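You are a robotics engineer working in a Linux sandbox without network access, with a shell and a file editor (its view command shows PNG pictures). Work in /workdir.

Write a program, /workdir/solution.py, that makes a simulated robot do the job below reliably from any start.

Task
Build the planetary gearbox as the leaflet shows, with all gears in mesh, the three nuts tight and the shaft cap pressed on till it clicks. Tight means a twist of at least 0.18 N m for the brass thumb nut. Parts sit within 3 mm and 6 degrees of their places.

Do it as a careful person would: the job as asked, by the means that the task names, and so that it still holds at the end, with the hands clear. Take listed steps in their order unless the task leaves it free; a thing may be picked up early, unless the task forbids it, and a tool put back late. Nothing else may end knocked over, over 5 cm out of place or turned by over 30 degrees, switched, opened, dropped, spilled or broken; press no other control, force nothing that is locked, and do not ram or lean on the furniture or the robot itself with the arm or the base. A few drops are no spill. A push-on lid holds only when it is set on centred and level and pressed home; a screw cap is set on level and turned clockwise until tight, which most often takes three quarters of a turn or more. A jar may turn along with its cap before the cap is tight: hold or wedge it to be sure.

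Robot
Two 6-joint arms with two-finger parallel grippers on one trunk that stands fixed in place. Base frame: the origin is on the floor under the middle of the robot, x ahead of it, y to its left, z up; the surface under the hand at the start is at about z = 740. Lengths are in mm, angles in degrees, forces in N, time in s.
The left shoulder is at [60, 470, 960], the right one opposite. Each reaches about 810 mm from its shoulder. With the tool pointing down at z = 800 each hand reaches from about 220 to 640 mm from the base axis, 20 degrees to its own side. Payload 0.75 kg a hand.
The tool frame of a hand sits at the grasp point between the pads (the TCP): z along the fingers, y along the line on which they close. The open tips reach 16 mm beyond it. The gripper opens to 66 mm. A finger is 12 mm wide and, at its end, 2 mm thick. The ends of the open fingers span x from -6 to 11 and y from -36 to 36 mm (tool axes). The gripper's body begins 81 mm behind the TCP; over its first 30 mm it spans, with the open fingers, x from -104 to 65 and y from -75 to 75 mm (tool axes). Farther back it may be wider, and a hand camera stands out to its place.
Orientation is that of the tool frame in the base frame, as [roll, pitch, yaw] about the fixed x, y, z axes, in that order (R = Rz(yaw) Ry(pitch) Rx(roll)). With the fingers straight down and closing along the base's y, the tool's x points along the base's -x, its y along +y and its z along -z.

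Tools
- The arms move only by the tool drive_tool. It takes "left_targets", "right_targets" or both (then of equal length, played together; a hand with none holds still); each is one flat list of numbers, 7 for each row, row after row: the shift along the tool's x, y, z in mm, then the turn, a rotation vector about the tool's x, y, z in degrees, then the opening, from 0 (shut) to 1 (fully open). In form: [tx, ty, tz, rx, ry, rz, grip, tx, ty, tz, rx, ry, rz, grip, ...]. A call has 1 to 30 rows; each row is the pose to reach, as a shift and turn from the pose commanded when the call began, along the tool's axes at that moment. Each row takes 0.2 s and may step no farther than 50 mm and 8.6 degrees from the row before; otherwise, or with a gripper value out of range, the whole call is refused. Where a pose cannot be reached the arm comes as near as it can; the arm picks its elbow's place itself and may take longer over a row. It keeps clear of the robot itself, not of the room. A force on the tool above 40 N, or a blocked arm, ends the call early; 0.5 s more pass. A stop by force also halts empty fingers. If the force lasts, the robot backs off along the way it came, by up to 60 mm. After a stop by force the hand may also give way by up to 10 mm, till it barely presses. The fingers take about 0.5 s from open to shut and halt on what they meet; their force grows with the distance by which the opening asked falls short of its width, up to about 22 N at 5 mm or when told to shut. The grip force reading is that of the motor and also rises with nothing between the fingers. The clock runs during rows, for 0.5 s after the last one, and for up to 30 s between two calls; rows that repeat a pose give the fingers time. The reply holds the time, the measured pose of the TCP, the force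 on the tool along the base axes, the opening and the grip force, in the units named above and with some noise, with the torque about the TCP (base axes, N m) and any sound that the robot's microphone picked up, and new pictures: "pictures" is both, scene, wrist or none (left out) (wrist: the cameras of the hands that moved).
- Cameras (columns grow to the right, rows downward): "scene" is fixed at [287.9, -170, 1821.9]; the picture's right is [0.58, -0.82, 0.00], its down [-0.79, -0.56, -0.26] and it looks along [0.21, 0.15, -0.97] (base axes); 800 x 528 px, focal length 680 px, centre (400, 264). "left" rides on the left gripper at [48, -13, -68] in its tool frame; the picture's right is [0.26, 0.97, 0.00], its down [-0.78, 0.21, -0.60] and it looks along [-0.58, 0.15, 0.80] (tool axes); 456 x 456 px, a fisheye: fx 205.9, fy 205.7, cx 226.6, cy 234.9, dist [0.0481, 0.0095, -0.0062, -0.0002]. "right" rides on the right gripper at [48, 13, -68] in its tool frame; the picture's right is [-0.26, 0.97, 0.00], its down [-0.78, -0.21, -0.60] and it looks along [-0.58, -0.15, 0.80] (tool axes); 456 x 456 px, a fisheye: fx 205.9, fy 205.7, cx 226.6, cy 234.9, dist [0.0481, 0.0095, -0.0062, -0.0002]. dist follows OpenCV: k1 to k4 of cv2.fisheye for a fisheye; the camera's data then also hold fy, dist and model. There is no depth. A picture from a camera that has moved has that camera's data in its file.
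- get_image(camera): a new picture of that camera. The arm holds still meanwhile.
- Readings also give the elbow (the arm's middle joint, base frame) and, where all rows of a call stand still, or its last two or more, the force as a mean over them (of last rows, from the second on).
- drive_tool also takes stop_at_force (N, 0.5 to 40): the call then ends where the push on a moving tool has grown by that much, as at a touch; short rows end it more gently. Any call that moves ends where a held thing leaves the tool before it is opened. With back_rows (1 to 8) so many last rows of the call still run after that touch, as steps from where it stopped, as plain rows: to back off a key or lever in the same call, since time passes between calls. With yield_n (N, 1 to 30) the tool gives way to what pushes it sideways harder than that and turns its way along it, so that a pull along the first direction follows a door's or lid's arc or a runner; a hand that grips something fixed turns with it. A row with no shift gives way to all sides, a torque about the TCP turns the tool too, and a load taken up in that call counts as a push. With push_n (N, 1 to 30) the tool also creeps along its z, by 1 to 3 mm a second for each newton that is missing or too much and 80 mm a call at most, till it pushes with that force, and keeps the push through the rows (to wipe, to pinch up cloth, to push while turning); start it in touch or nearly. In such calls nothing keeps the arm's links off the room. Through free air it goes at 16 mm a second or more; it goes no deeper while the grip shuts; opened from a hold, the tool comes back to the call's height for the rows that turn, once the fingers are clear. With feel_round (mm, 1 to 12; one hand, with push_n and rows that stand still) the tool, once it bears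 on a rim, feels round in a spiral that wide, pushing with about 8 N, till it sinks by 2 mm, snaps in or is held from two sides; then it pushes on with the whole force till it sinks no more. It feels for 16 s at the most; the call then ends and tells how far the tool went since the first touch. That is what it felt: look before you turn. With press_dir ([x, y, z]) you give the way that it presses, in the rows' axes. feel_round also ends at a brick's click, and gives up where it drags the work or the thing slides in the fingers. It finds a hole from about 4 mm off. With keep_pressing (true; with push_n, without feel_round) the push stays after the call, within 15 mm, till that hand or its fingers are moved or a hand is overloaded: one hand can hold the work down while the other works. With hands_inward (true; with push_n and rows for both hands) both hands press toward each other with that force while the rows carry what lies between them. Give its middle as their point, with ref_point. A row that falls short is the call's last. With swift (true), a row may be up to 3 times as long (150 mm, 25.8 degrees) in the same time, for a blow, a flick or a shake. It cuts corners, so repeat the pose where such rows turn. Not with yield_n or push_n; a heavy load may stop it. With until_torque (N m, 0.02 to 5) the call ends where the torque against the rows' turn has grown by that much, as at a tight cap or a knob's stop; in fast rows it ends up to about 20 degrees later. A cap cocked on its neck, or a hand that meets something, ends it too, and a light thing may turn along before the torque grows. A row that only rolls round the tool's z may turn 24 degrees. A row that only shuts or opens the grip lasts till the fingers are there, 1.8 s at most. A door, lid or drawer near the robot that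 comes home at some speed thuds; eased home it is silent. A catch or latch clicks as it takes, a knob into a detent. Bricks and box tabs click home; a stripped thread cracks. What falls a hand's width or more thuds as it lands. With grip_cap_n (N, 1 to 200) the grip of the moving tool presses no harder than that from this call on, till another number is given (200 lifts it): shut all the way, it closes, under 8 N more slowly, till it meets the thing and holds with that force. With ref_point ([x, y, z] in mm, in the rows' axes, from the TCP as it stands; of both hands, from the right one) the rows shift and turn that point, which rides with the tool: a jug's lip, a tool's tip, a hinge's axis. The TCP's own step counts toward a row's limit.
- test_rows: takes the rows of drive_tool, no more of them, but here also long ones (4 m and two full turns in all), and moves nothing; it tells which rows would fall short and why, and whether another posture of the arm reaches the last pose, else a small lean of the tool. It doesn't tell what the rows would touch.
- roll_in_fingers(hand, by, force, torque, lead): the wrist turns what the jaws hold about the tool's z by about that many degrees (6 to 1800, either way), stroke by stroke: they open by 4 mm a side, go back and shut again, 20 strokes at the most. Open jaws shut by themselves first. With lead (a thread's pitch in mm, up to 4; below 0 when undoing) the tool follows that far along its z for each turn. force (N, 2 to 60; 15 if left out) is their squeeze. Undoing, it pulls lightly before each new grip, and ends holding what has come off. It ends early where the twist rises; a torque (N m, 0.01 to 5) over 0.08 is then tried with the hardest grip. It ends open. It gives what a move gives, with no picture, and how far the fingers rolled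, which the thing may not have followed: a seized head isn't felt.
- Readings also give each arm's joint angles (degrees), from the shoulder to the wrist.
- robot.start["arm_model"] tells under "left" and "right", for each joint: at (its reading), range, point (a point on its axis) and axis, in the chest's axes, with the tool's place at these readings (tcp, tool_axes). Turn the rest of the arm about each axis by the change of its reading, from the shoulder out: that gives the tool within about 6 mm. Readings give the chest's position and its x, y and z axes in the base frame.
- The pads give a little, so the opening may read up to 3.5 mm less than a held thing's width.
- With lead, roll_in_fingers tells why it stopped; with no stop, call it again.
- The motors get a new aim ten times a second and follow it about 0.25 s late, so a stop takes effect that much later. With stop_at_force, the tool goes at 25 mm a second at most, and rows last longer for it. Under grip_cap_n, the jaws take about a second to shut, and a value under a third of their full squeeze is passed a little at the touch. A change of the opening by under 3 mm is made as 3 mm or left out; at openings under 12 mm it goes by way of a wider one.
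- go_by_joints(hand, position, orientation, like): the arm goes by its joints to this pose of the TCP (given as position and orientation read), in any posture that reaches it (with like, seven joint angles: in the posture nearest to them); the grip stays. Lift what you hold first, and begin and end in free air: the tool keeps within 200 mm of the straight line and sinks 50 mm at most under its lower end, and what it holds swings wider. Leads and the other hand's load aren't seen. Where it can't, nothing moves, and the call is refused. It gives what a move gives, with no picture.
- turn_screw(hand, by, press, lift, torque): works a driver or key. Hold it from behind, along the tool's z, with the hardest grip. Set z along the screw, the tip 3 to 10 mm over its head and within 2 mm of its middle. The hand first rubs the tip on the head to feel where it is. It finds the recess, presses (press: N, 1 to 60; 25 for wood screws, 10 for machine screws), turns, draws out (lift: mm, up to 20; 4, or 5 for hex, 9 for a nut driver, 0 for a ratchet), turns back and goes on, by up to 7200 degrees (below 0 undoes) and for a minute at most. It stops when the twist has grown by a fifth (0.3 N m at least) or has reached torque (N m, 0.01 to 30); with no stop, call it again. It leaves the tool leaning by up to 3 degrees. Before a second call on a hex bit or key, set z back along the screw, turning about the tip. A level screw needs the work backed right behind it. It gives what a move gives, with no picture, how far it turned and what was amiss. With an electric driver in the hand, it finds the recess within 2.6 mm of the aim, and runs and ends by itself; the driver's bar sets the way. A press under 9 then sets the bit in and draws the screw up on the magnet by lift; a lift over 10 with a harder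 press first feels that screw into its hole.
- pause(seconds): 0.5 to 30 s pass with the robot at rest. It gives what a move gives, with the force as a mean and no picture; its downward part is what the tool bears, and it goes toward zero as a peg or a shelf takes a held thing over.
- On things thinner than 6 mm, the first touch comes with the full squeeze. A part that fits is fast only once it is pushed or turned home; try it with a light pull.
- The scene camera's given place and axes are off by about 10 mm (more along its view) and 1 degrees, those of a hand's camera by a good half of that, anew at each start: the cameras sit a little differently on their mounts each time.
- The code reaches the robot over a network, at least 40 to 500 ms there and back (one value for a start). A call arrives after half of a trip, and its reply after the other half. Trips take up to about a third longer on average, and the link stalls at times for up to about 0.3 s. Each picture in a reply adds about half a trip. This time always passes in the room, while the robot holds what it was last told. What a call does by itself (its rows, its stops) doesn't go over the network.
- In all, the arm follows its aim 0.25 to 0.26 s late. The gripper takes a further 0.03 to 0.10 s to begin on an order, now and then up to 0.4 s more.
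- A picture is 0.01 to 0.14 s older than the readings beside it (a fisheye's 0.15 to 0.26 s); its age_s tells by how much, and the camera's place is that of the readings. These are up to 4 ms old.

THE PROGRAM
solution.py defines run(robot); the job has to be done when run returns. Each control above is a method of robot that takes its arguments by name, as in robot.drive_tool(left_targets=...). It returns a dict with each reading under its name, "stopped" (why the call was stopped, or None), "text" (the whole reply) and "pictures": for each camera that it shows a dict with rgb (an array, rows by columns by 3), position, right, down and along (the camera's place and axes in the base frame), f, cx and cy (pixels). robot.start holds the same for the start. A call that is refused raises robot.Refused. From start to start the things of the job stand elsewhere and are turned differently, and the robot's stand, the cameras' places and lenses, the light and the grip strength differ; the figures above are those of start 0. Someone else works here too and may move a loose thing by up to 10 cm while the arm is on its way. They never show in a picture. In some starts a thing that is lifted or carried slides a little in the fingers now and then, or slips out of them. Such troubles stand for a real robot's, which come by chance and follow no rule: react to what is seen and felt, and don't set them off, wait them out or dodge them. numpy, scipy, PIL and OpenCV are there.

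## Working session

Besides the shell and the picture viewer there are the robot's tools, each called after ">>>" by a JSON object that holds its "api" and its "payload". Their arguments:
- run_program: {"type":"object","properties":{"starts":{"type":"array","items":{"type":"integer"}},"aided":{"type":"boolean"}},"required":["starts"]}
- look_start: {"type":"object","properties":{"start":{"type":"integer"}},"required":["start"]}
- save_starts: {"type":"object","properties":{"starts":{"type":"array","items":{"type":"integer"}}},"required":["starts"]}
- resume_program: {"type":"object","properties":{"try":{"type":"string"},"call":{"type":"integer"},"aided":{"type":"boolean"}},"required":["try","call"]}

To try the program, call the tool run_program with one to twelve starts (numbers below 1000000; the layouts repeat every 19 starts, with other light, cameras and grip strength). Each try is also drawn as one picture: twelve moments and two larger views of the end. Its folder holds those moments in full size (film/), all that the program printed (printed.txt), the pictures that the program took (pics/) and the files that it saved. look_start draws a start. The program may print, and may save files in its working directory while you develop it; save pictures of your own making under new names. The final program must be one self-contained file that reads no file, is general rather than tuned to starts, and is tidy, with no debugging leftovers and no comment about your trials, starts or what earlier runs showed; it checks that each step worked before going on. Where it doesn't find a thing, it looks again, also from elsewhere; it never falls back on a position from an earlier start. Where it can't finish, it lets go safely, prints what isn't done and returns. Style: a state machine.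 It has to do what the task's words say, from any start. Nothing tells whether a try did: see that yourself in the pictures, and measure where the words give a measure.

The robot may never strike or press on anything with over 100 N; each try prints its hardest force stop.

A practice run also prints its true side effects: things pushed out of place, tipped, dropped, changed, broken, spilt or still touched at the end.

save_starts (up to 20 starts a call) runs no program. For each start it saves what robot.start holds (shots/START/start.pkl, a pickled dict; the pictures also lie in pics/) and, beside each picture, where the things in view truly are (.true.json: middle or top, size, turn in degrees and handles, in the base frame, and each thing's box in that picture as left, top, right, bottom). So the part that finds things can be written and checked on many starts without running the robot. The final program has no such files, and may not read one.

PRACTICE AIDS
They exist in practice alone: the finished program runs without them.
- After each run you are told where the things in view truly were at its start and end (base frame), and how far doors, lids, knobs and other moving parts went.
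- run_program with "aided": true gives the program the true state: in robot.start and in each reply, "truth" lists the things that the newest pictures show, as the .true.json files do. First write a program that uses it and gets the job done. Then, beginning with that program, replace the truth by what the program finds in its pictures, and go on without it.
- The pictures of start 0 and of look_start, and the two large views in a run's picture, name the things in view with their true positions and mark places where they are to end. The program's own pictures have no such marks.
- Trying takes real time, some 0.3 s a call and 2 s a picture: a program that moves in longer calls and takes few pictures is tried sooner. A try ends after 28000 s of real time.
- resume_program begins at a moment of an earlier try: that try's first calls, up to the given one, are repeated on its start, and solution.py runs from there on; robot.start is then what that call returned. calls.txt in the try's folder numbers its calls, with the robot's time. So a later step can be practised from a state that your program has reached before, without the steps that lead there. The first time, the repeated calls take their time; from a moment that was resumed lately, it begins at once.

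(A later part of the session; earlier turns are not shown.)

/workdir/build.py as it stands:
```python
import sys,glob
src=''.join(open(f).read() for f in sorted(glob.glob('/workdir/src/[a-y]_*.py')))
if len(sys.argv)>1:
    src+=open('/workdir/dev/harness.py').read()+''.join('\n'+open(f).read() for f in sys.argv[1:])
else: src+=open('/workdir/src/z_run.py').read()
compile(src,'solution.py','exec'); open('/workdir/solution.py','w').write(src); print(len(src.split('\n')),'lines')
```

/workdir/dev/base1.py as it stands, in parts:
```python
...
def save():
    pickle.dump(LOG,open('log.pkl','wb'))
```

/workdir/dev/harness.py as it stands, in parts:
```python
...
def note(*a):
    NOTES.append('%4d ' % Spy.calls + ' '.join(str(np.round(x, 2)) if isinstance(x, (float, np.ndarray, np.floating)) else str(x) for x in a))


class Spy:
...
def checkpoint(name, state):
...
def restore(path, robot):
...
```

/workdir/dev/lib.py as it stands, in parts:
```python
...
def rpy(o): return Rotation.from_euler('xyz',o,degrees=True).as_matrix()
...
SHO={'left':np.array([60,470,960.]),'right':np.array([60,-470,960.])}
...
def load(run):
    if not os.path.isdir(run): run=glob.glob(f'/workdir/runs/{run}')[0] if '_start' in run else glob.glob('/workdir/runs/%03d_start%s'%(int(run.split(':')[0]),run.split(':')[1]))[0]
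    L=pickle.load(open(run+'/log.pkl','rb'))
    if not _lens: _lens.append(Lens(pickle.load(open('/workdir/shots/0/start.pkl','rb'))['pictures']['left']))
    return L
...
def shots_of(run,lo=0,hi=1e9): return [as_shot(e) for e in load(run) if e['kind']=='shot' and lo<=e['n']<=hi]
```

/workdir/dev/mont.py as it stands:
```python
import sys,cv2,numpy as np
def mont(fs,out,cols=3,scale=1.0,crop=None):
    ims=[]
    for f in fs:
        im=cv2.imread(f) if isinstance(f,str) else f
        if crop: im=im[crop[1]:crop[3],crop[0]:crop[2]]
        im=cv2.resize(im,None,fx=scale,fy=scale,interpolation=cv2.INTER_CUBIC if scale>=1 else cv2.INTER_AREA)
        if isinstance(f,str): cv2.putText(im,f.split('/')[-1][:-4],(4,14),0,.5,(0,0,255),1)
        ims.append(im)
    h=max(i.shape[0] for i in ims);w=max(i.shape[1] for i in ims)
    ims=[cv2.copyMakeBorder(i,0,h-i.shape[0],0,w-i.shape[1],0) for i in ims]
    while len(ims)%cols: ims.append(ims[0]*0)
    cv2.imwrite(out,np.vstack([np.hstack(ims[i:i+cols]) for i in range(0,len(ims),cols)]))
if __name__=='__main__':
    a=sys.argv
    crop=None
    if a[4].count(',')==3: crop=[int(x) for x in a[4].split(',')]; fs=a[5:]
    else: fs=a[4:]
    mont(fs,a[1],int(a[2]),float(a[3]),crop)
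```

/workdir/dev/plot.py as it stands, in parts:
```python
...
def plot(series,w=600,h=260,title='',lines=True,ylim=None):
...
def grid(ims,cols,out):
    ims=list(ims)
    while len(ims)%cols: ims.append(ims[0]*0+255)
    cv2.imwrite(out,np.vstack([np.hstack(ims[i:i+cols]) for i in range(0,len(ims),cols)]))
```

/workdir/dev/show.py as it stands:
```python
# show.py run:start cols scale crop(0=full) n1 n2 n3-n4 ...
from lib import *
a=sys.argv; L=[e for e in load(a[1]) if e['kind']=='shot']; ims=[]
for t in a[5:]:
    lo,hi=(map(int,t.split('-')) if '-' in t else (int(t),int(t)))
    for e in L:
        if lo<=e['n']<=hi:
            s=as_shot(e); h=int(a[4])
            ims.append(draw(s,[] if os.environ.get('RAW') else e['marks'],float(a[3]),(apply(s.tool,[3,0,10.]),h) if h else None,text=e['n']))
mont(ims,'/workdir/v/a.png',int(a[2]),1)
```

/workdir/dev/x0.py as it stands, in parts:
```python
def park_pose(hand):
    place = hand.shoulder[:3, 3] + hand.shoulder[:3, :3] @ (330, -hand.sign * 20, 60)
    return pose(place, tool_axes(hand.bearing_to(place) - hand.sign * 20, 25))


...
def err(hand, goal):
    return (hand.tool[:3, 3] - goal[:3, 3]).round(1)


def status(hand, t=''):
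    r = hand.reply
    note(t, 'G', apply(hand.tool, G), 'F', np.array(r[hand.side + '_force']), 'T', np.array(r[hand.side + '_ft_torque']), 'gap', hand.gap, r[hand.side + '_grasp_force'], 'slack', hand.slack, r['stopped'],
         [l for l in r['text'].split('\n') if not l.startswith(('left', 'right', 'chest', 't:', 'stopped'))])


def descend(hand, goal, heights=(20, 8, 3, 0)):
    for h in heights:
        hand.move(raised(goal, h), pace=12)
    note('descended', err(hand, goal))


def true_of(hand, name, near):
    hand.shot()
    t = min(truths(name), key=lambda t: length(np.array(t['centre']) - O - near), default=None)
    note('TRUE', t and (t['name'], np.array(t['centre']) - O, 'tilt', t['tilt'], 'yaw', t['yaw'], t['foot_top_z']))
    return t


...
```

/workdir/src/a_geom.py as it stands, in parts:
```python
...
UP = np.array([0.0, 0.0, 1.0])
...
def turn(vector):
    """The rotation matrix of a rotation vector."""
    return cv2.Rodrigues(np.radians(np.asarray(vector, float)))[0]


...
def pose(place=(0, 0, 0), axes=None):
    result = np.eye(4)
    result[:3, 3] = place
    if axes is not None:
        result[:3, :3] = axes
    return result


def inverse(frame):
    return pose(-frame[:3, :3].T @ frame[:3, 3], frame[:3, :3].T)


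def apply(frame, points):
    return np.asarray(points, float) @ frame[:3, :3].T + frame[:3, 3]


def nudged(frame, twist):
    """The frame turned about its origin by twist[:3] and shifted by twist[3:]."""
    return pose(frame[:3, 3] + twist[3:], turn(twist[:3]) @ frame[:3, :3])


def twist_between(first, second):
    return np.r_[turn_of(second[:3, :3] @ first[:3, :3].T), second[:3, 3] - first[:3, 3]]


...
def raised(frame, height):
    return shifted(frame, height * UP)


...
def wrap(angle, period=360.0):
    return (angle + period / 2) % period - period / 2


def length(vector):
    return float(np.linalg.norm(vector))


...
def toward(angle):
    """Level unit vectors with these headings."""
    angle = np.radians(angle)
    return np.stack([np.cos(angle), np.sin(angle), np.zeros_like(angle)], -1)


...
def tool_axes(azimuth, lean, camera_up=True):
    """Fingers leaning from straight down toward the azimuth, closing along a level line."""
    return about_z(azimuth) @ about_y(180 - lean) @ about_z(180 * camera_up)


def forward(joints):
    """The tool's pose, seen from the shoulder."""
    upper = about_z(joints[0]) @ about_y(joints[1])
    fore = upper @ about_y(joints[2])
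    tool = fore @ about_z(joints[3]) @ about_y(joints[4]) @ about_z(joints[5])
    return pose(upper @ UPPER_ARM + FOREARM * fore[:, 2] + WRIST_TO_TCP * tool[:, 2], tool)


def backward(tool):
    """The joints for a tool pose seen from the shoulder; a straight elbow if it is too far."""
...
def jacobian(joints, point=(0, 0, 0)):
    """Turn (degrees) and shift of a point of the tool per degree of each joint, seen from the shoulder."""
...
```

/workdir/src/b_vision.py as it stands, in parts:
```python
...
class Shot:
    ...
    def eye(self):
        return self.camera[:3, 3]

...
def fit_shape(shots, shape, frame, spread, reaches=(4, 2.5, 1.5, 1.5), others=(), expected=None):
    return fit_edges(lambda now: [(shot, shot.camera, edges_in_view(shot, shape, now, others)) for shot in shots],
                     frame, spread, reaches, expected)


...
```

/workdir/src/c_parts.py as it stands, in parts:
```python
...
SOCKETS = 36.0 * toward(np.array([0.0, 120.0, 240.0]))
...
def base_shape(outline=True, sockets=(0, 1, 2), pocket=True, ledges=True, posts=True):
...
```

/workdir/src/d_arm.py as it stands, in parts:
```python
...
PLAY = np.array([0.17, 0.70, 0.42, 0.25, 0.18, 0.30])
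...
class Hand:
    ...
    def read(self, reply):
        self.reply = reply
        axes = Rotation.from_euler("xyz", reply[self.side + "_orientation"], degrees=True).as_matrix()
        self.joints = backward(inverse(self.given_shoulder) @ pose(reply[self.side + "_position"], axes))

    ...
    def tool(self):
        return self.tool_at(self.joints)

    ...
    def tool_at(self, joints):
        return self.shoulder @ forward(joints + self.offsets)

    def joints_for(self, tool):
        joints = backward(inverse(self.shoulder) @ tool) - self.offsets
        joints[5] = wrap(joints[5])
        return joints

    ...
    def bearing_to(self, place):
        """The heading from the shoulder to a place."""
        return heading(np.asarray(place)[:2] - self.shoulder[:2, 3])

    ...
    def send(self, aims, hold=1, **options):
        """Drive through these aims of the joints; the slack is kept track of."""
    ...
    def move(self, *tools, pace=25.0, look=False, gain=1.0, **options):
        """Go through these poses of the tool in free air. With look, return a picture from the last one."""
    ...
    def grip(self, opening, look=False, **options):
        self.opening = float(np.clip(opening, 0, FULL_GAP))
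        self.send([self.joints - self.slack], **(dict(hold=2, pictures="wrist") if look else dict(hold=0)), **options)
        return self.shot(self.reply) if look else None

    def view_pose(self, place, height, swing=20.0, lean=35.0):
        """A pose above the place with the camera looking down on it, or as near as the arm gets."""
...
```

View /workdir/v/a.png

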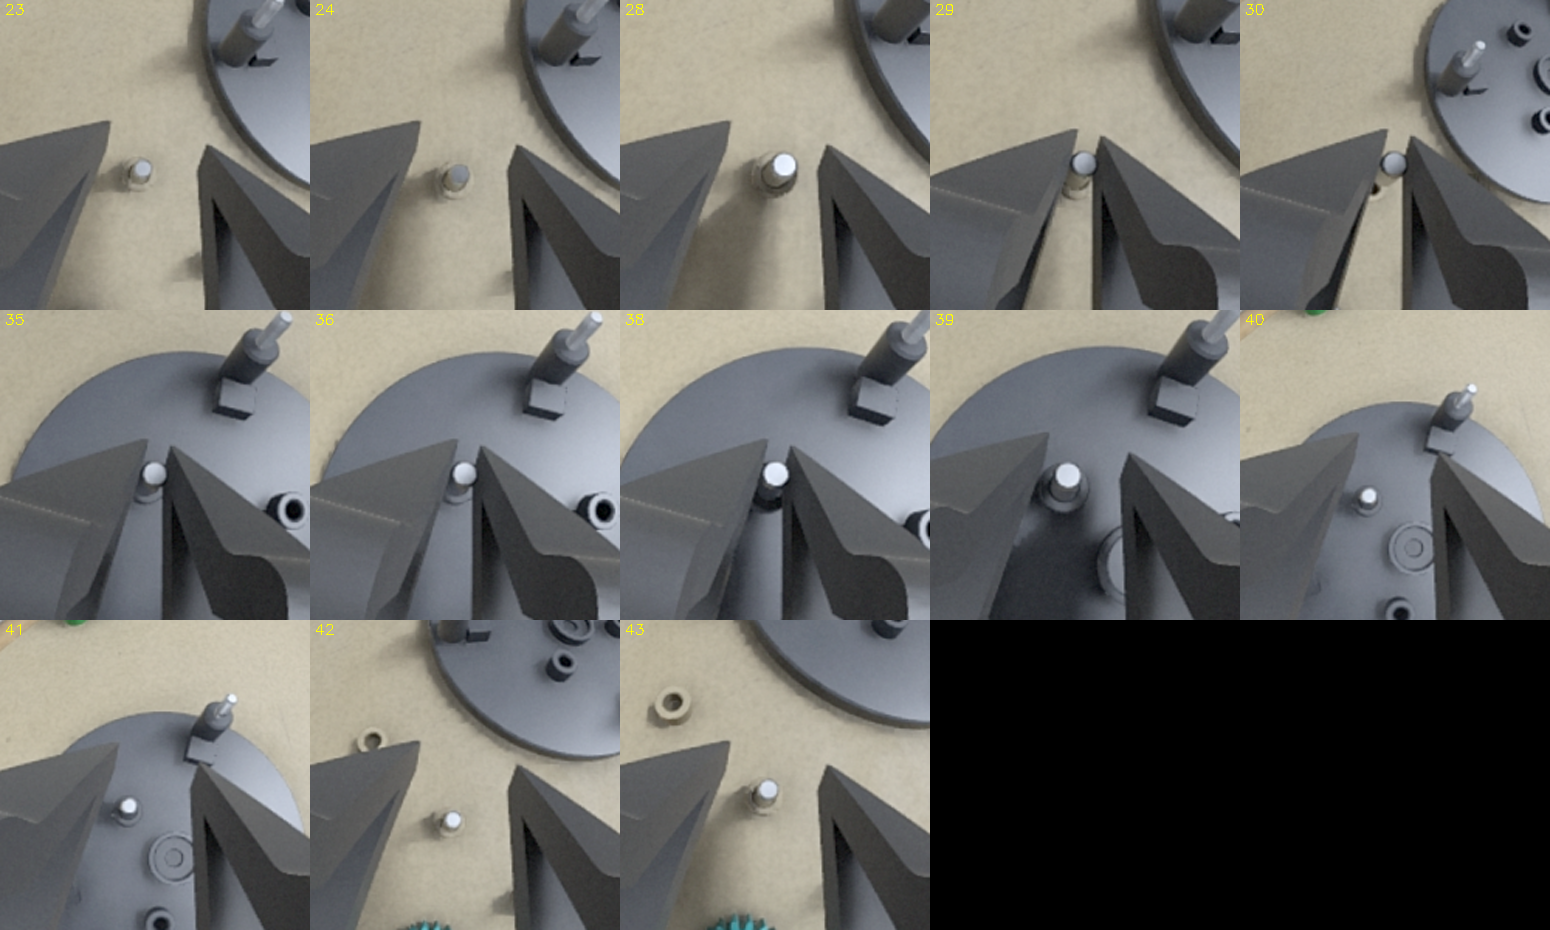

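```bash
cd /workdir; cat > dev/t8.py <<'E'
from lib import *
for s in shots_of(sys.argv[1]):
    f=fit_shape([s],base_shape(sockets=()),np.eye(4),(.3,.3,2,5,5,5),(6,4,2.5,1.5,1.5))
    th=s.e['truth']; th=th['things'] if isinstance(th,dict) else th
    print(s.n,twist_between(np.eye(4),f.frame),f.count,[t['centre'][:2] for t in th if t['name'][:3] in('sun','han','thr','rin')])
E
python3 dev/t8.py 11:0 | awk 'NR%2'; grep -E '^(3[5-9]|5[4-8]|7[3-7]) ' runs/011_start0/calls.txt | tr '\n' ';'
```

```text
23 [-0.24  0.03 -0.03 -1.95  0.69 -0.36] 322 [[640.0, 210.0], [645.0, 360.0], [601.0, -320.0], [686.0, -87.0]]
28 [-0.35  0.03  0.04 -2.88  0.4  -0.83] 278 [[640.0, 210.0], [645.0, 360.0], [601.0, -320.0], [686.0, -87.0]]
30 [-0.    0.04  0.02 -1.64  1.33 -0.59] 310 [[640.0, 210.0], [645.0, 360.0], [601.0, -320.0], [686.0, -87.0]]
36 [-0.05  0.01 -0.29 -0.89  0.56 -0.84] 105 [[640.0, 210.0], [645.0, 360.0], [601.0, -320.0], [686.0, -87.0]]
39 [-0.13  0.02 -2.07 -0.42  2.95 -1.15] 121 [[640.0, 210.0], [645.0, 360.0], [601.0, -320.0], [686.0, -87.0]]
41 [-0.06 -0.1  -1.77  0.46  2.8  -0.78] 134 [[640.0, 210.0], [645.0, 360.0], [601.0, -320.0], [686.0, -87.0]]
43 [-0.36 -0.12 -1.9  -0.97  1.64 -1.19] 303 [[640.0, 210.0], [645.0, 360.0], [601.0, -320.0], [686.0, -87.0]]
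48 [-0.31 -0.08 -1.04 -1.32  2.04  0.29] 237 [[640.0, 210.0], [645.0, 360.0], [601.0, -320.0], [686.0, -87.0]]
54 [-0.11 -0.14 -1.86 -0.21  1.87 -0.5 ] 236 [[640.0, 210.0], [645.0, 360.0], [601.0, -320.0], [686.0, -87.0]]
57 [-0.17 -0.14 -1.91 -0.56  1.71 -0.6 ] 237 [[640.0, 210.0], [645.0, 360.0], [601.0, -320.0], [686.0, -87.0]]
59 [ 0.15 -0.04 -1.77  0.59  1.88 -0.2 ] 182 [[640.0, 210.0], [645.0, 360.0], [601.0, -320.0], [686.0, -87.0]]
61 [-0.34 -0.15 -1.85  0.03  0.91  0.26] 307 [[640.0, 210.0], [645.0, 360.0], [601.0, -320.0], [686.0, -87.0]]
66 [-0.25 -0.13 -2.11 -0.99  1.35  0.45] 132 [[640.0, 210.0], [645.0, 360.0], [601.0, -320.0], [686.0, -87.0]]
68 [-0.29 -0.19 -1.99  0.17  0.47  0.44] 298 [[640.0, 210.0], [646.0, 360.0], [601.0, -320.0], [687.0, -87.0]]
74 [ 0.05 -0.07 -1.83  0.3   2.17 -0.77] 115 [[640.0, 210.0], [646.0, 360.0], [601.0, -320.0], [687.0, -87.0]]
77 [ 0.05 -0.07 -1.65 -0.02  1.69 -0.62] 127 [[640.0, 210.0], [646.0, 360.0], [601.0, -320.0], [687.0, -87.0]]
79 [-0.06  0.03 -1.92  1.05  1.65 -0.7 ] 154 [[640.0, 210.0], [646.0, 360.0], [601.0, -320.0], [687.0, -87.0]]
35 72.4 s get_image;36 72.6 s get_image;37 85.7 s drive_tool;38 85.8 s get_image;39 87.2 s drive_tool;54 104.8 s get_image;55 105.0 s get_image;56 108.1 s drive_tool;57 108.2 s get_image;58 109.6 s drive_tool;73 127.4 s get_image;74 127.6 s get_image;75 131.6 s drive_tool;76 131.7 s get_image;77 133.2 s drive_tool;
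```

```bash
cd /workdir
cat >> dev/x0.py <<'E'
CORNER = np.array([-2., 0, 16])


def at_corner(point, azimuth, lean, back=1.0):
    R = tool_axes(azimuth, lean)
    return pose(np.asarray(point) + back * toward(azimuth) - R @ CORNER, R)


def top_of(t):
    return np.r_[t['centre'][:2], t['foot_top_z'][1]] - O


def pick(hand, top, bite, width, swing=20, lean=40, azimuth=None):
    goal = at_corner(top - bite * UP, hand.bearing_to(top) - hand.sign * swing if azimuth is None else azimuth, lean)
    hand.opening = min(66, width + 14)
    hand.move(pose(np.r_[hand.tool[:2, 3], max(120, hand.tool[2, 3])], hand.tool[:3, :3]), pose(np.r_[goal[:2, 3], 120], goal[:3, :3]), raised(goal, 50), pace=40, look=True)
    hand.move(raised(goal, 25), look=True)
    descend(hand, goal, (12, 4, 0))
    hand.grip(0, look=True)
    held = inverse(hand.tool) @ pose(np.r_[top[:2], top[2]])
    status(hand, 'gripped')
    hand.move(raised(hand.tool, 20), pose(np.r_[hand.tool[:2, 3], 125], hand.tool[:3, :3]), look=True)
    return inverse(goal) @ pose(top) if abs(hand.gap - width) < 4 else None, held


def see_base(hand, base, shot=None, **k):
    shot = shot or hand.shot()
    f = fit_shape([shot], base_shape(**k), base, (.3, .3, 2, 3, 3, 2), (6, 4, 2.5, 1.5, 1.5))
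    note('base', twist_between(np.eye(4), f.frame), f.share, f.count)
    return f.frame


def hover(hand, held, top, swing=20, lean=40, gap=3, azimuth=None):
    azimuth = hand.bearing_to(top) - hand.sign * swing if azimuth is None else azimuth
    R = tool_axes(azimuth, lean)
    goal = pose(top - R @ held[:3, 3], R)
    descend(hand, raised(goal, gap), (30, 12, 4, 0))
    return goal


def push(hand, n, feel=None, **k):
    down = [float(v) for v in -hand.tool[2, :3]]
    t = hand.reply['t']
    hand.send([hand.joints - hand.slack], hold=k.pop('hold', 1), push_n=n, press_dir=down, **(dict(feel_round=feel) if feel else {}), **k)
    hand.slack = np.zeros(6)
    status(hand, f'push {n} {feel} {hand.reply["t"] - t:.1f}s')


def release(hand, width):
    hand.grip(min(66, width + 10), look=True)
    hand.move(raised(hand.tool, 20), raised(hand.tool, 60), look=True)
E
python3 - <<'E'
s=open('/workdir/dev/x0.py').read()
s=s.replace("""'F', np.array(r[hand.side + '_force']), 'T', np.array(r[hand.side + '_ft_torque']), 'gap', hand.gap, r[hand.side + '_grasp_force'], 'slack', hand.slack, r['stopped'],""","""'F', np.array(r[hand.side + '_force']), 'gap', hand.gap, (r['stopped'] or '')[28:75],""").replace("apply(hand.tool, G)","apply(hand.tool, CORNER).round(1)")
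s=s.replace("    note('descended', err(hand, goal))","    if length(err(hand, goal)) > 1.5: note('descended', err(hand, goal))")
s=s.replace("(t['name'], np.array(t['centre']) - O, 'tilt', t['tilt'], 'yaw', t['yaw'], t['foot_top_z'])","'%s %s tilt %s yaw %s' % (t['name'], top_of(t), t['tilt'], t['yaw'])")
open('/workdir/dev/x0.py','w').write(s)
E
cat > dev/x1.py <<'E'
def main(robot):
    hands = restore('/workdir/runs/011_start0/cp_hover2.pkl', robot)['hands']
    Spy.calls = 79
    hand = hands[0]
    hand.read(robot.start); hand.slack = PLAY * [0, 1, 1, 0, 0, 0]
    base = np.eye(4)
    for k, y in enumerate((220, 280, 340, 400)):
        held, _ = pick(hand, np.array([510, y, 761]) - O, 4.5, 22)
        base = see_base(hand, base, hand.move(hand.view_pose((-40, 40), 125), pace=40, look=True), sockets=())
        top = apply(base, (SOCKETS[k] + 40.5 * UP) if k < 3 else 16.3 * UP)
        goal = hover(hand, held, top, azimuth=None if k < 3 else -60)
        true_of(hand, 'bearing', top)
        hand.move(raised(goal, -6), pace=3)
        status(hand, 'lowered')
        true_of(hand, 'bearing', top)
        if apply(hand.tool, held[:3, 3])[2] > top[2] - 2.5:
            push(hand, 8, 3)
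        else:
            push(hand, 8, hold=8)
        true_of(hand, 'bearing', top)
        release(hand, 22)
        true_of(hand, 'bearing', top)
        checkpoint(f'b{k}', dict(hands=hands, base=base))
E
python3 build.py dev/x0.py dev/x1.py
```

```text
940 lines
```

>>> {"api": "resume_program", "payload": {"try": "011_start0", "call": 79, "aided": true}}

```text
start 0: the program ran to its end; ended at 271 s after 80 calls; force stops 0; side effects: none; picture: runs/012_start0/film.png
truly, at the start (base frame, mm): steel dowel middle [430.0, 150.0, 763.0], turned -90.0 degrees; planet gear middle [440.0, 395.0, 759.0], turned -90.0 degrees; steel dowel middle [488.0, 150.0, 763.0], turned -90.0 degrees; planet gear middle [445.0, 207.0, 755.0], turned -16.0 degrees; steel dowel middle [546.0, 150.0, 763.0], turned -90.0 degrees; planet gear middle [376.0, 145.0, 753.0], turned 53.0 degrees; blue bearing middle [510.0, 400.0, 757.0], turned -90.0 degrees; blue bearing middle [510.0, 340.0, 757.0], turned -90.0 degrees; blue bearing middle [510.0, 280.0, 757.0], turned -90.0 degrees; blue bearing middle [510.0, 220.0, 757.0], turned -90.0 degrees; sun gear middle [640.0, 210.0, 780.0], turned -90.0 degrees; ring gear middle [645.0, 360.0, 760.0], turned 148.0 degrees; three-armed cover middle [601.0, -320.0, 761.0], turned -90.0 degrees; hand crank middle [686.0, -87.0, 765.0], turned 92.0 degrees; brass thumb nut middle [435.0, -140.0, 758.0], turned -90.0 degrees; brass thumb nut middle [435.0, -205.0, 758.0], turned -90.0 degrees
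truly, at the end (base frame, mm): steel dowel middle [505.0, -18.0, 775.0], turned -99.0 degrees; planet gear middle [440.0, 395.0, 759.0], turned -90.0 degrees; steel dowel middle [507.0, 45.0, 775.0], turned -93.0 degrees; planet gear middle [445.0, 207.0, 755.0], turned -16.0 degrees; steel dowel middle [560.0, 12.0, 775.0], turned -106.0 degrees; planet gear middle [376.0, 145.0, 752.0], turned 53.0 degrees; blue bearing middle [525.0, 14.0, 770.0], turned -128.0 degrees; blue bearing middle [505.0, -17.0, 775.0], turned -129.0 degrees; blue bearing middle [526.0, 56.0, 763.0], turned -13.0 degrees; blue bearing middle [560.0, 12.0, 775.0], turned -125.0 degrees; sun gear middle [640.0, 210.0, 780.0], turned -90.0 degrees; ring gear middle [646.0, 360.0, 760.0], turned 148.0 degrees; three-armed cover middle [601.0, -320.0, 761.0], turned -90.0 degrees; hand crank middle [687.0, -87.0, 765.0], turned 92.0 degrees; brass thumb nut middle [435.0, -140.0, 758.0], turned -90.0 degrees; brass thumb nut middle [435.0, -205.0, 758.0], turned -90.0 degrees
calls 159 real 132 cpu 2
```

```bash
cd /workdir; cat runs/012*/notes.txt; python3 dev/show.py 12:0 6 1.6 80 80-102 140-170
```

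```text
  85 gripped G [-14.9 208.7  -0.2] F [ 0.4 -1.4  1.6] gap 20.8  []
  87 base [ 0.14  0.08 -1.7   1.14  1.49  0.08] 0.83 223
  92 TRUE blue bearing [37.   1.  46.5] tilt 2 yaw -103.0
  93 lowered G [37.7 -2.2 32.7] F [-7.8  6.1  3.6] gap 20.8  []
  94 TRUE blue bearing [38.   0.  39.5] tilt 2 yaw -104.0
  95 push 8 None 2.8s G [38.7 -2.6 19.3] F [-14.7  10.7   9.9] gap 20.8  []
  96 TRUE blue bearing [38.   0.  27.5] tilt 6 yaw -105.0
  99 TRUE blue bearing [37.   1.  22.5] tilt 0 yaw -104.0
  99 checkpoint b0
 104 descended [ 1.   1.5 -1.1]
 105 gripped G [-14.1 269.   -1.2] F [-5.3  0.8  2.5] gap 20.8  []
 107 base [ 0.26  0.13 -1.78  0.56  1.63 -0.07] 0.85 235
 112 TRUE blue bearing [-16.   36.   45.5] tilt 2 yaw -108.0
 113 lowered G [-12.6  32.2  34.6] F [-4.3  3.1  3.3] gap 20.8  []
 114 TRUE blue bearing [-13.   35.   40.5] tilt 2 yaw -107.0
 115 push 8 3 14.0s G [-10.3  29.6  29.3] F [-0.8  2.1  3.3] gap 21.0 : it sank and bears again, or is held from two  ['the left tool went since the first touch: [1.3, -1.6, -5.1]']
 116 TRUE blue bearing [-11.   33.   41.5] tilt 5 yaw -104.0
 119 TRUE blue bearing [ 4.  45.  10.5] tilt 180 yaw -13.0
 119 checkpoint b1
 125 gripped G [-13.9 329.3  -0.9] F [-4.3 -0.9  2.2] gap 21.0  []
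 127 base [ 0.3   0.16 -1.71  1.19  0.79  0.24] 0.81 223
 132 TRUE blue bearing [-18.  -28.   45.5] tilt 1 yaw -121.0
 133 lowered G [-16.8 -31.5  32.2] F [-5.7  5.3  2.6] gap 21.0  []
 134 TRUE blue bearing [-17.  -28.   38.5] tilt 1 yaw -121.0
 135 push 8 None 2.6s G [-15.8 -33.4  15.6] F [-11.1   9.9  10. ] gap 21.0  []
 136 TRUE blue bearing [-17.  -29.   22.5] tilt 0 yaw -122.0
 139 TRUE blue bearing [-17.  -28.   22.5] tilt 0 yaw -128.0
 139 checkpoint b2
 145 gripped G [-13.1 388.8  -0. ] F [-2.7  0.   2.1] gap 20.8  []
 147 base [ 0.34  0.26 -1.37  0.87  1.46  0.18] 0.81 230
 152 TRUE blue bearing [ 0.   6.  20.5] tilt 1 yaw -122.0
 153 lowered G [ 4.5 -1.8 13.2] F [-6.4  4.2  5.2] gap 20.8  []
 154 TRUE blue bearing [ 3.   3.  19.5] tilt 2 yaw -122.0
 155 push 8 3 17.4s G [ 6.1 -0.3  8.8] F [ 6.8 -4.3  7.7] gap 21.0  ['the left tool went since the first touch: [0.7, 1.7, -5.1]']
 156 TRUE blue bearing [ 4.   5.  19.5] tilt 2 yaw -123.0
 159 TRUE blue bearing [ 0.   4.  21.5] tilt 20 yaw -128.0
 159 checkpoint b3
```

View /workdir/v/a.png

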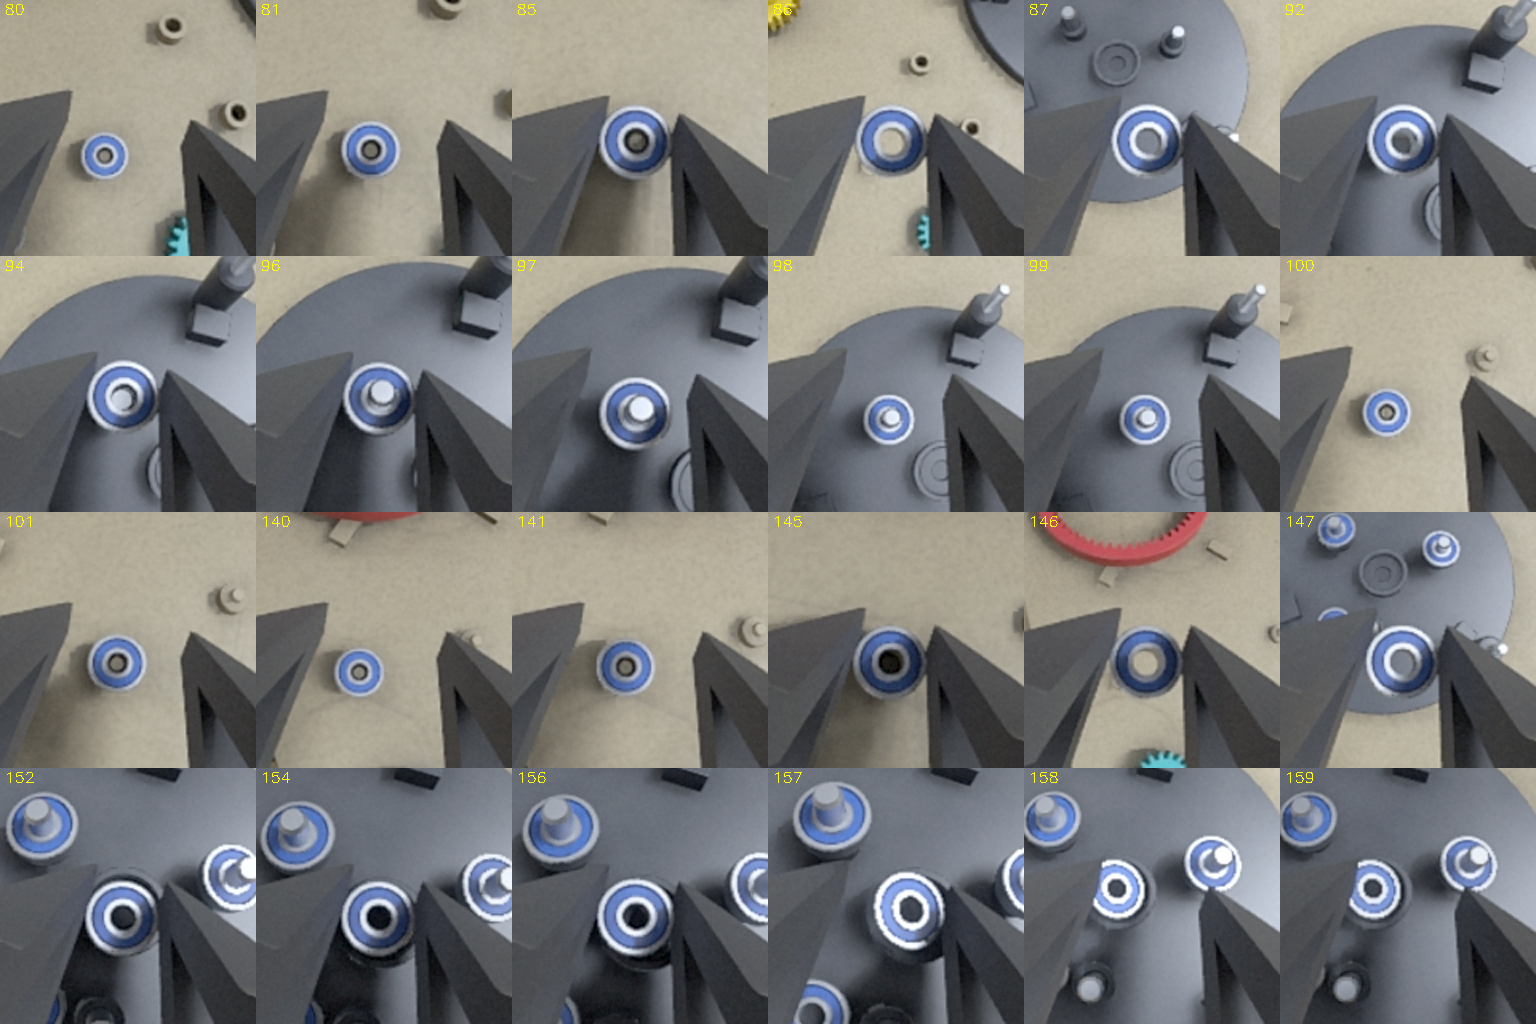

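```bash
cd /workdir; cat > dev/x1.py <<'E'
def main(robot):
    hands = restore('/workdir/runs/008_start0/cp_cal.pkl', robot)['hands']
    hand = hands[1]
    R = []
    rng = np.random.default_rng(1)
    hand.opening = 0
    for place, swing, lean in (((30, -170), 20, 40), ((-20, -200), 50, 30)):
        goal = at_corner(np.r_[place, -10], hand.bearing_to(place) + swing, lean, 0)
        hand.move(raised(goal, 100), raised(goal, 40), look=True)
        descend(hand, goal, (25, 15, 10, 7, 5, 3, 1, -1, -3))
        status(hand, 'near')
        aim = hand.joints - hand.slack
        T0 = hand.tool_at(aim)
        for i in range(34):
            d = np.array([0, 0, -4. * (i + 1)]) if i < 8 else np.r_[rng.uniform(-9, 9, 2), rng.uniform(-42, -20)]
            w = np.zeros(3) if i < 8 else rng.uniform(-2, 2, 3)
            new = hand.joints_for(nudged(T0, np.r_[w, d]))
            hand.send([aim + (new - aim) * k / 3 for k in (1, 2, 3)], hold=2)
            aim = new
            R.append(np.r_[hand.joints, aim - hand.joints, hand.reply['right_force'], hand.reply['right_ft_torque'], apply(hand.tool, CORNER)])
            if i < 8 or hand.reply['stopped']: status(hand, str(d))
        hand.shot()
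        hand.slack = wrap(hand.joints - aim)
        hand.move(raised(hand.tool, 10), raised(goal, 100))
    np.save('R.npy', R)
E
python3 build.py dev/x0.py dev/x1.py; cat > dev/t7.py <<'E'
from lib import *
from plot import *
R=np.load(sys.argv[1]+'/R.npy'); ims=[]
T=[];T2=[]
for r in R:
    J=jacobian(r[:6]); Jc=jacobian(r[:6],(-2,0,16)); T.append(np.degrees(J[3:]).T@r[12:15]/1000+J[:3].T@r[15:18]); T2.append(np.degrees(Jc[3:]).T@r[12:15]/1000)
T=np.array(T);T2=np.array(T2)
for j in range(6):
    ims.append(plot([(R[:,6+j],-T[:,j]),(R[:,6+j],-T2[:,j])],400,260,f'tau{j} vs lead',False)); print(j,np.polyfit(R[:,6+j],-T[:,j],1),1/np.polyfit(-T[:,j],R[:,6+j],1)[0])
grid(ims,3,'v/a.png'); print(R[:,-1].round(1))
E
```

```text
942 lines
```

>>> {"api": "resume_program", "payload": {"try": "008_start0", "call": 22, "aided": true}}

```text
start 0: the program ran to its end; ended at 160 s after 69 calls; force stops 2, the hardest at 40 N; side effects: gear kit board is still touched; picture: runs/013_start0/film.png
truly, at the start (base frame, mm): steel dowel middle [430.0, 150.0, 763.0], turned -90.0 degrees; planet gear middle [440.0, 395.0, 759.0], turned -90.0 degrees; steel dowel middle [488.0, 150.0, 763.0], turned -90.0 degrees; planet gear middle [445.0, 207.0, 755.0], turned -16.0 degrees; steel dowel middle [546.0, 150.0, 763.0], turned -90.0 degrees; planet gear middle [376.0, 145.0, 753.0], turned 53.0 degrees; blue bearing middle [510.0, 400.0, 757.0], turned -90.0 degrees; blue bearing middle [510.0, 340.0, 757.0], turned -90.0 degrees; blue bearing middle [510.0, 280.0, 757.0], turned -90.0 degrees; blue bearing middle [510.0, 220.0, 757.0], turned -90.0 degrees; sun gear middle [640.0, 210.0, 780.0], turned -90.0 degrees; ring gear middle [645.0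, 360.0, 760.0], turned 148.0 degrees; three-armed cover middle [601.0, -320.0, 761.0], turned -90.0 degrees; hand crank middle [686.0, -87.0, 765.0], turned 92.0 degrees; brass thumb nut middle [435.0, -140.0, 758.0], turned -90.0 degrees; brass thumb nut middle [435.0, -205.0, 758.0], turned -90.0 degrees
truly, at the end (base frame, mm): steel dowel middle [430.0, 150.0, 763.0], turned -90.0 degrees; planet gear middle [440.0, 395.0, 759.0], turned -90.0 degrees; steel dowel middle [488.0, 150.0, 763.0], turned -90.0 degrees; planet gear middle [445.0, 207.0, 755.0], turned -16.0 degrees; steel dowel middle [546.0, 150.0, 763.0], turned -90.0 degrees; planet gear middle [376.0, 145.0, 753.0], turned 53.0 degrees; blue bearing middle [510.0, 400.0, 757.0], turned -90.0 degrees; blue bearing middle [510.0, 340.0, 757.0], turned -90.0 degrees; blue bearing middle [510.0, 280.0, 757.0], turned -90.0 degrees; blue bearing middle [510.0, 220.0, 757.0], turned -90.0 degrees; sun gear middle [640.0, 210.0, 780.0], turned -90.0 degrees; ring gear middle [646.0, 361.0, 760.0], turned 148.0 degrees; three-armed cover middle [602.0, -320.0, 761.0], turned -90.0 degrees; hand crank middle [687.0, -86.0, 765.0], turned 92.0 degrees; brass thumb nut middle [435.0, -140.0, 758.0], turned -90.0 degrees; brass thumb nut middle [436.0, -205.0, 758.0], turned -90.0 degrees
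^^^^^^^^^^^^^
  File "solution.py", line 639, in send
    self.read(self.robot.drive_tool(**{self.side + "_targets": [float(value) for value in rows]}, **extra))
              ~~~~~~~~~~~~~~~~~~~~~^^^^^^^^^^^^^^^^^^^^^^^^^^^^^^^^^^^^^^^^^^^^^^^^^^^^^^^^^^^^^^^^^^^^^^^
  File "solution.py", line 719, in call
    r = getattr(self.robot, name)(**k)
           ~~~~~~~~~~~~^^
Refused: row 1 steps farther than a row can; nothing moved

calls 90 real 148 cpu 1
```

```bash
cd /workdir; cat runs/013*/notes.txt; python3 dev/t7.py runs/013_start0
```

```text
  32 descended [1.4 0.4 1.3]
  32 near G [  31.4 -169.6   -8.7] F [-4.5 -2.2  7.5] gap 0.0  []
  33 [ 0.  0. -4.] G [  32.8 -168.2   -8.9] F [-5.8 -2.3 11.8] gap 0.0  []
  34 [ 0.  0. -8.] G [  34.9 -166.6   -9. ] F [-5.2 -4.4 13.4] gap 0.0  []
  35 [  0.   0. -12.] G [  36.9 -165.3   -9.2] F [-6.5 -4.4 16.9] gap 0.0  []
  36 [  0.   0. -16.] G [  38.7 -164.3   -9.1] F [-8.  -5.  18.1] gap 0.0  []
  37 [  0.   0. -20.] G [  40.4 -163.    -9.3] F [-9.1 -4.8 21.7] gap 0.0  []
  38 [  0.   0. -24.] G [  42.3 -161.6   -9.4] F [-8.3 -6.5 24. ] gap 0.0  []
  39 [  0.   0. -28.] G [  43.5 -161.    -9.4] F [-10.9  -7.   26.5] gap 0.0  []
  40 [  0.   0. -32.] G [  45.3 -159.8   -9.6] F [-12.   -6.7  27.6] gap 0.0  []
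  78 descended [1.6 0.5 1.4]
  78 near G [ -18.4 -199.4   -8.6] F [-3.1 -2.8 11.4] gap 0.0  []
  79 [ 0.  0. -4.] G [ -18.  -199.1   -8.9] F [-6.1 -4.9 15.9] gap 0.0  []
  80 [ 0.  0. -8.] G [ -17.4 -198.6   -8.9] F [-7.3 -4.9 20.3] gap 0.0  []
  81 [  0.   0. -12.] G [ -16.6 -197.9   -8.9] F [-8.9 -5.6 23.1] gap 0.0  []
  82 [  0.   0. -16.] G [ -14.8 -196.6   -9. ] F [-10.2  -6.8  25.5] gap 0.0  []
  83 [  0.   0. -20.] G [ -13.  -195.4   -9. ] F [-11.9  -7.5  29.8] gap 0.0  []
  84 [  0.   0. -24.] G [ -11.2 -194.2   -9.2] F [-12.9  -8.5  32.1] gap 0.0  []
  85 [  0.   0. -28.] G [  -9.  -192.9   -9.1] F [-13.3  -7.5  35. ] gap 0.0  []
  86 [  0.   0. -32.] G [  -6.8 -192.9   -7.9] F [ 1.1  1.3 -0.1] gap 0.0 ): the force on the tool passed its limit at 40 ['stops so far: 1, the hardest at 40 N']
  90 [ -2.13   0.07 -41.63] G [  -3.6 -191.4   -8.5] F [ 0.  -0.4  1.8] gap 0.0 ): the force on the tool passed its limit at 40 ['stops so far: 2, the hardest at 40 N']
Traceback (most recent call last):
  File "solution.py", line 781, in run
    main(Spy(robot))
    ~~~~^^^^^^^^^^^^
  File "solution.py", line 934, in main
    hand.send([aim + (new - aim) * k / 3 for k in (1, 2, 3)], hold=2)
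    ~~~~~~~~~^^^^^^^^^^^^^^^^^^^^^^^^^^^^^^^^^^^^^^^^^^^^^^^^^^^^^^^^
  File "solution.py", line 639, in send
    self.read(self.robot.drive_tool(**{self.side + "_targets": [float(value) for value in rows]}, **extra))
              ~~~~~~~~~~~~~~~~~~~~~^^^^^^^^^^^^^^^^^^^^^^^^^^^^^^^^^^^^^^^^^^^^^^^^^^^^^^^^^^^^^^^^^^^^^^^
  File "solution.py", line 719, in call
    r = getattr(self.robot, name)(**k)
Refused: row 1 steps farther than a row can; nothing moved
Traceback (most recent call last):
  File "/workdir/dev/t7.py", line 3, in <module>
    R=np.load(sys.argv[1]+'/R.npy'); ims=[]
FileNotFoundError: [Errno 2] No such file or directory: 'runs/013_start0/R.npy'
```

View /workdir/v/a.png

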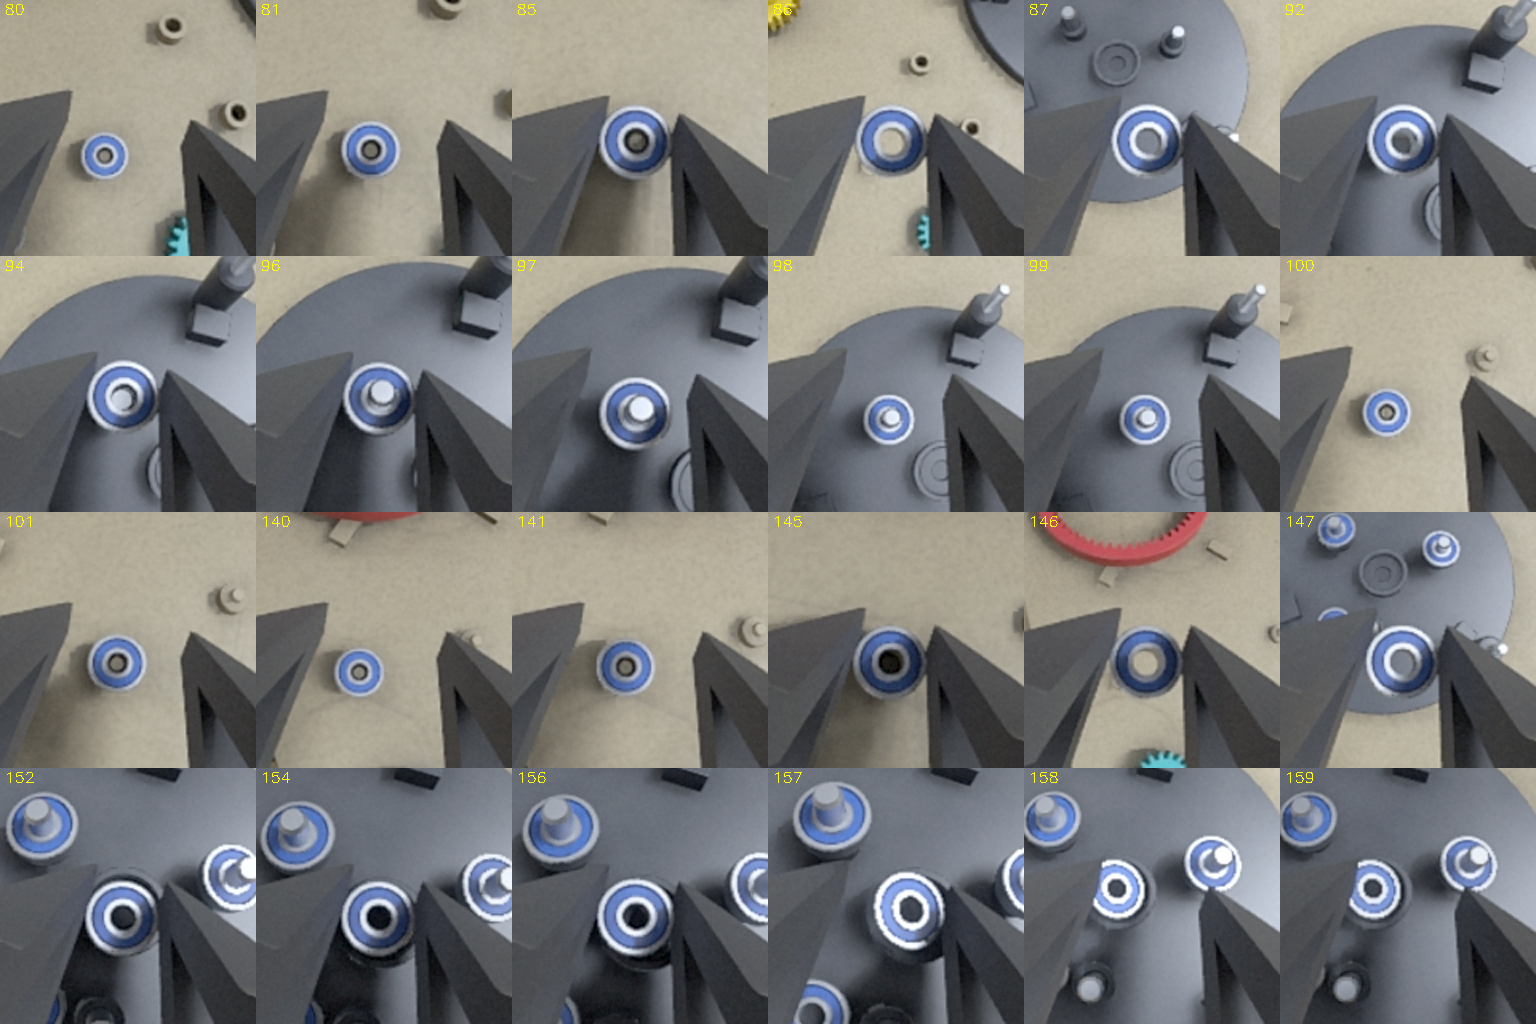

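```bash
cd /workdir; cat > dev/t7.py <<'E'
from lib import *
from plot import *
side='right'
L=[e for e in load('13:0') if e['kind']=='call' and e['name']=='drive_tool']
def q(e): return backward(pose(np.array(e['r'][side+'_position'])-SHO[side],rpy(e['r'][side+'_orientation'])))
A=forward(q(L[0])); R=[]
for b in L[1:]:
    row=np.array(b['k'][side+'_targets'][-7:]); A=A@pose(row[:3],turn(row[3:6]))
    if b['n']>85: break
    R.append(np.r_[q(b),backward(A)-q(b),b['r'][side+'_force'],b['r'][side+'_ft_torque'],b['n']])
R=np.array(R); ims=[]; T=[];T2=[]
for r in R:
    J=jacobian(r[:6]); Jc=jacobian(r[:6],(-2,0,16)); T.append(np.degrees(J[3:]).T@r[12:15]/1000+J[:3].T@r[15:18]); T2.append(np.degrees(Jc[3:]).T@r[12:15]/1000)
T=np.array(T);T2=np.array(T2); m=(R[:,-1]>30)&(R[:,-1]<67)
for j in range(6):
    ims.append(plot([(R[m,6+j],-T[m,j]),(R[~m,6+j],-T[~m,j])],400,260,f'tau{j} vs lead',False)); print(j,np.polyfit(R[m,6+j],-T[m,j],1),1/np.polyfit(-T[m,j],R[m,6+j],1)[0])
grid(ims,3,'v/a.png')
E
python3 dev/t7.py
```

```text
0 [ 1.17 -0.28] 1.668003797834954
1 [3.95 1.81] 4.2868064394389735
2 [2.6  3.23] 2.731376770308428
3 [ 0.05 -0.6 ] 2.516705923976441
4 [ 1.13 -0.51] 2.2610571117400178
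5 [ 0.01 -0.06] 0.15042486377538028
```

View /workdir/v/a.png

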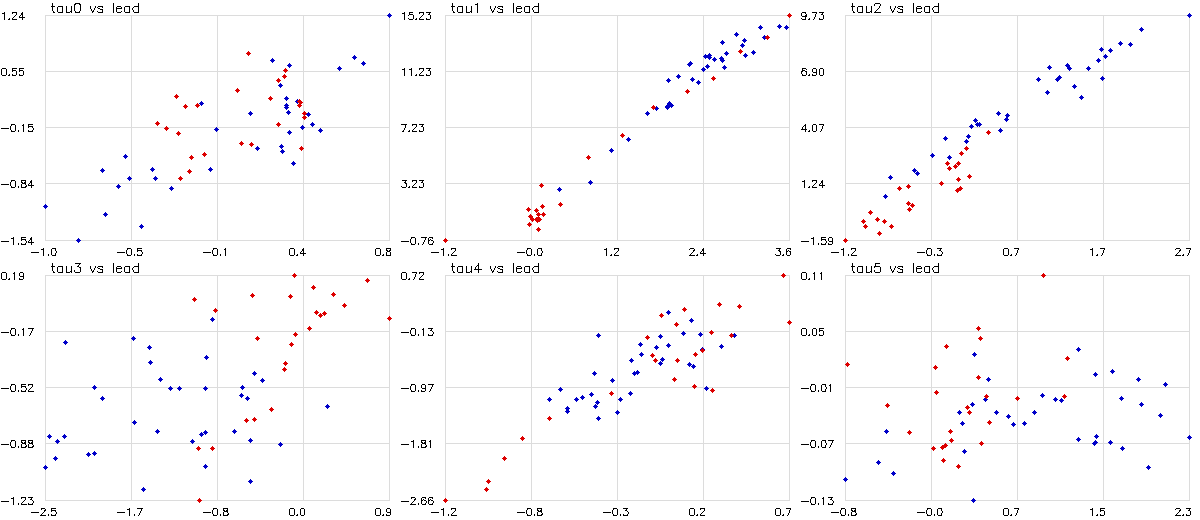

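```bash
cd /workdir
cat > dev/x1.py <<'E'
def main(robot):
    hands = restore('/workdir/runs/008_start0/cp_cal.pkl', robot)['hands']
    for hand, things in zip(hands, (((440, 395, 766), (640, 210, 800), (645, 360, 775)), ((601, -320, 766), (686, -87, 783), (435, -205, 765), (441, -440, 762)))):
        for p in things:
            top = np.array(p) - O
            for back, h, swing, lean in ((0, 35, 20, 38), (70, 25, 25, 38), (60, 25, 60, 30)):
                az = hand.bearing_to(top) - hand.sign * swing
                if p[:2] == (640, 210) or p[0] == 686: h += 15
                hand.move(hand.view_pose(top - back * toward(az), top[2] + h + 14, swing, lean), pace=40, look=True)
            hand.move(raised(hand.tool, 70))
        hand.move(park_pose(hand))
E
python3 build.py dev/x0.py dev/x1.py
```

```text
928 lines
```

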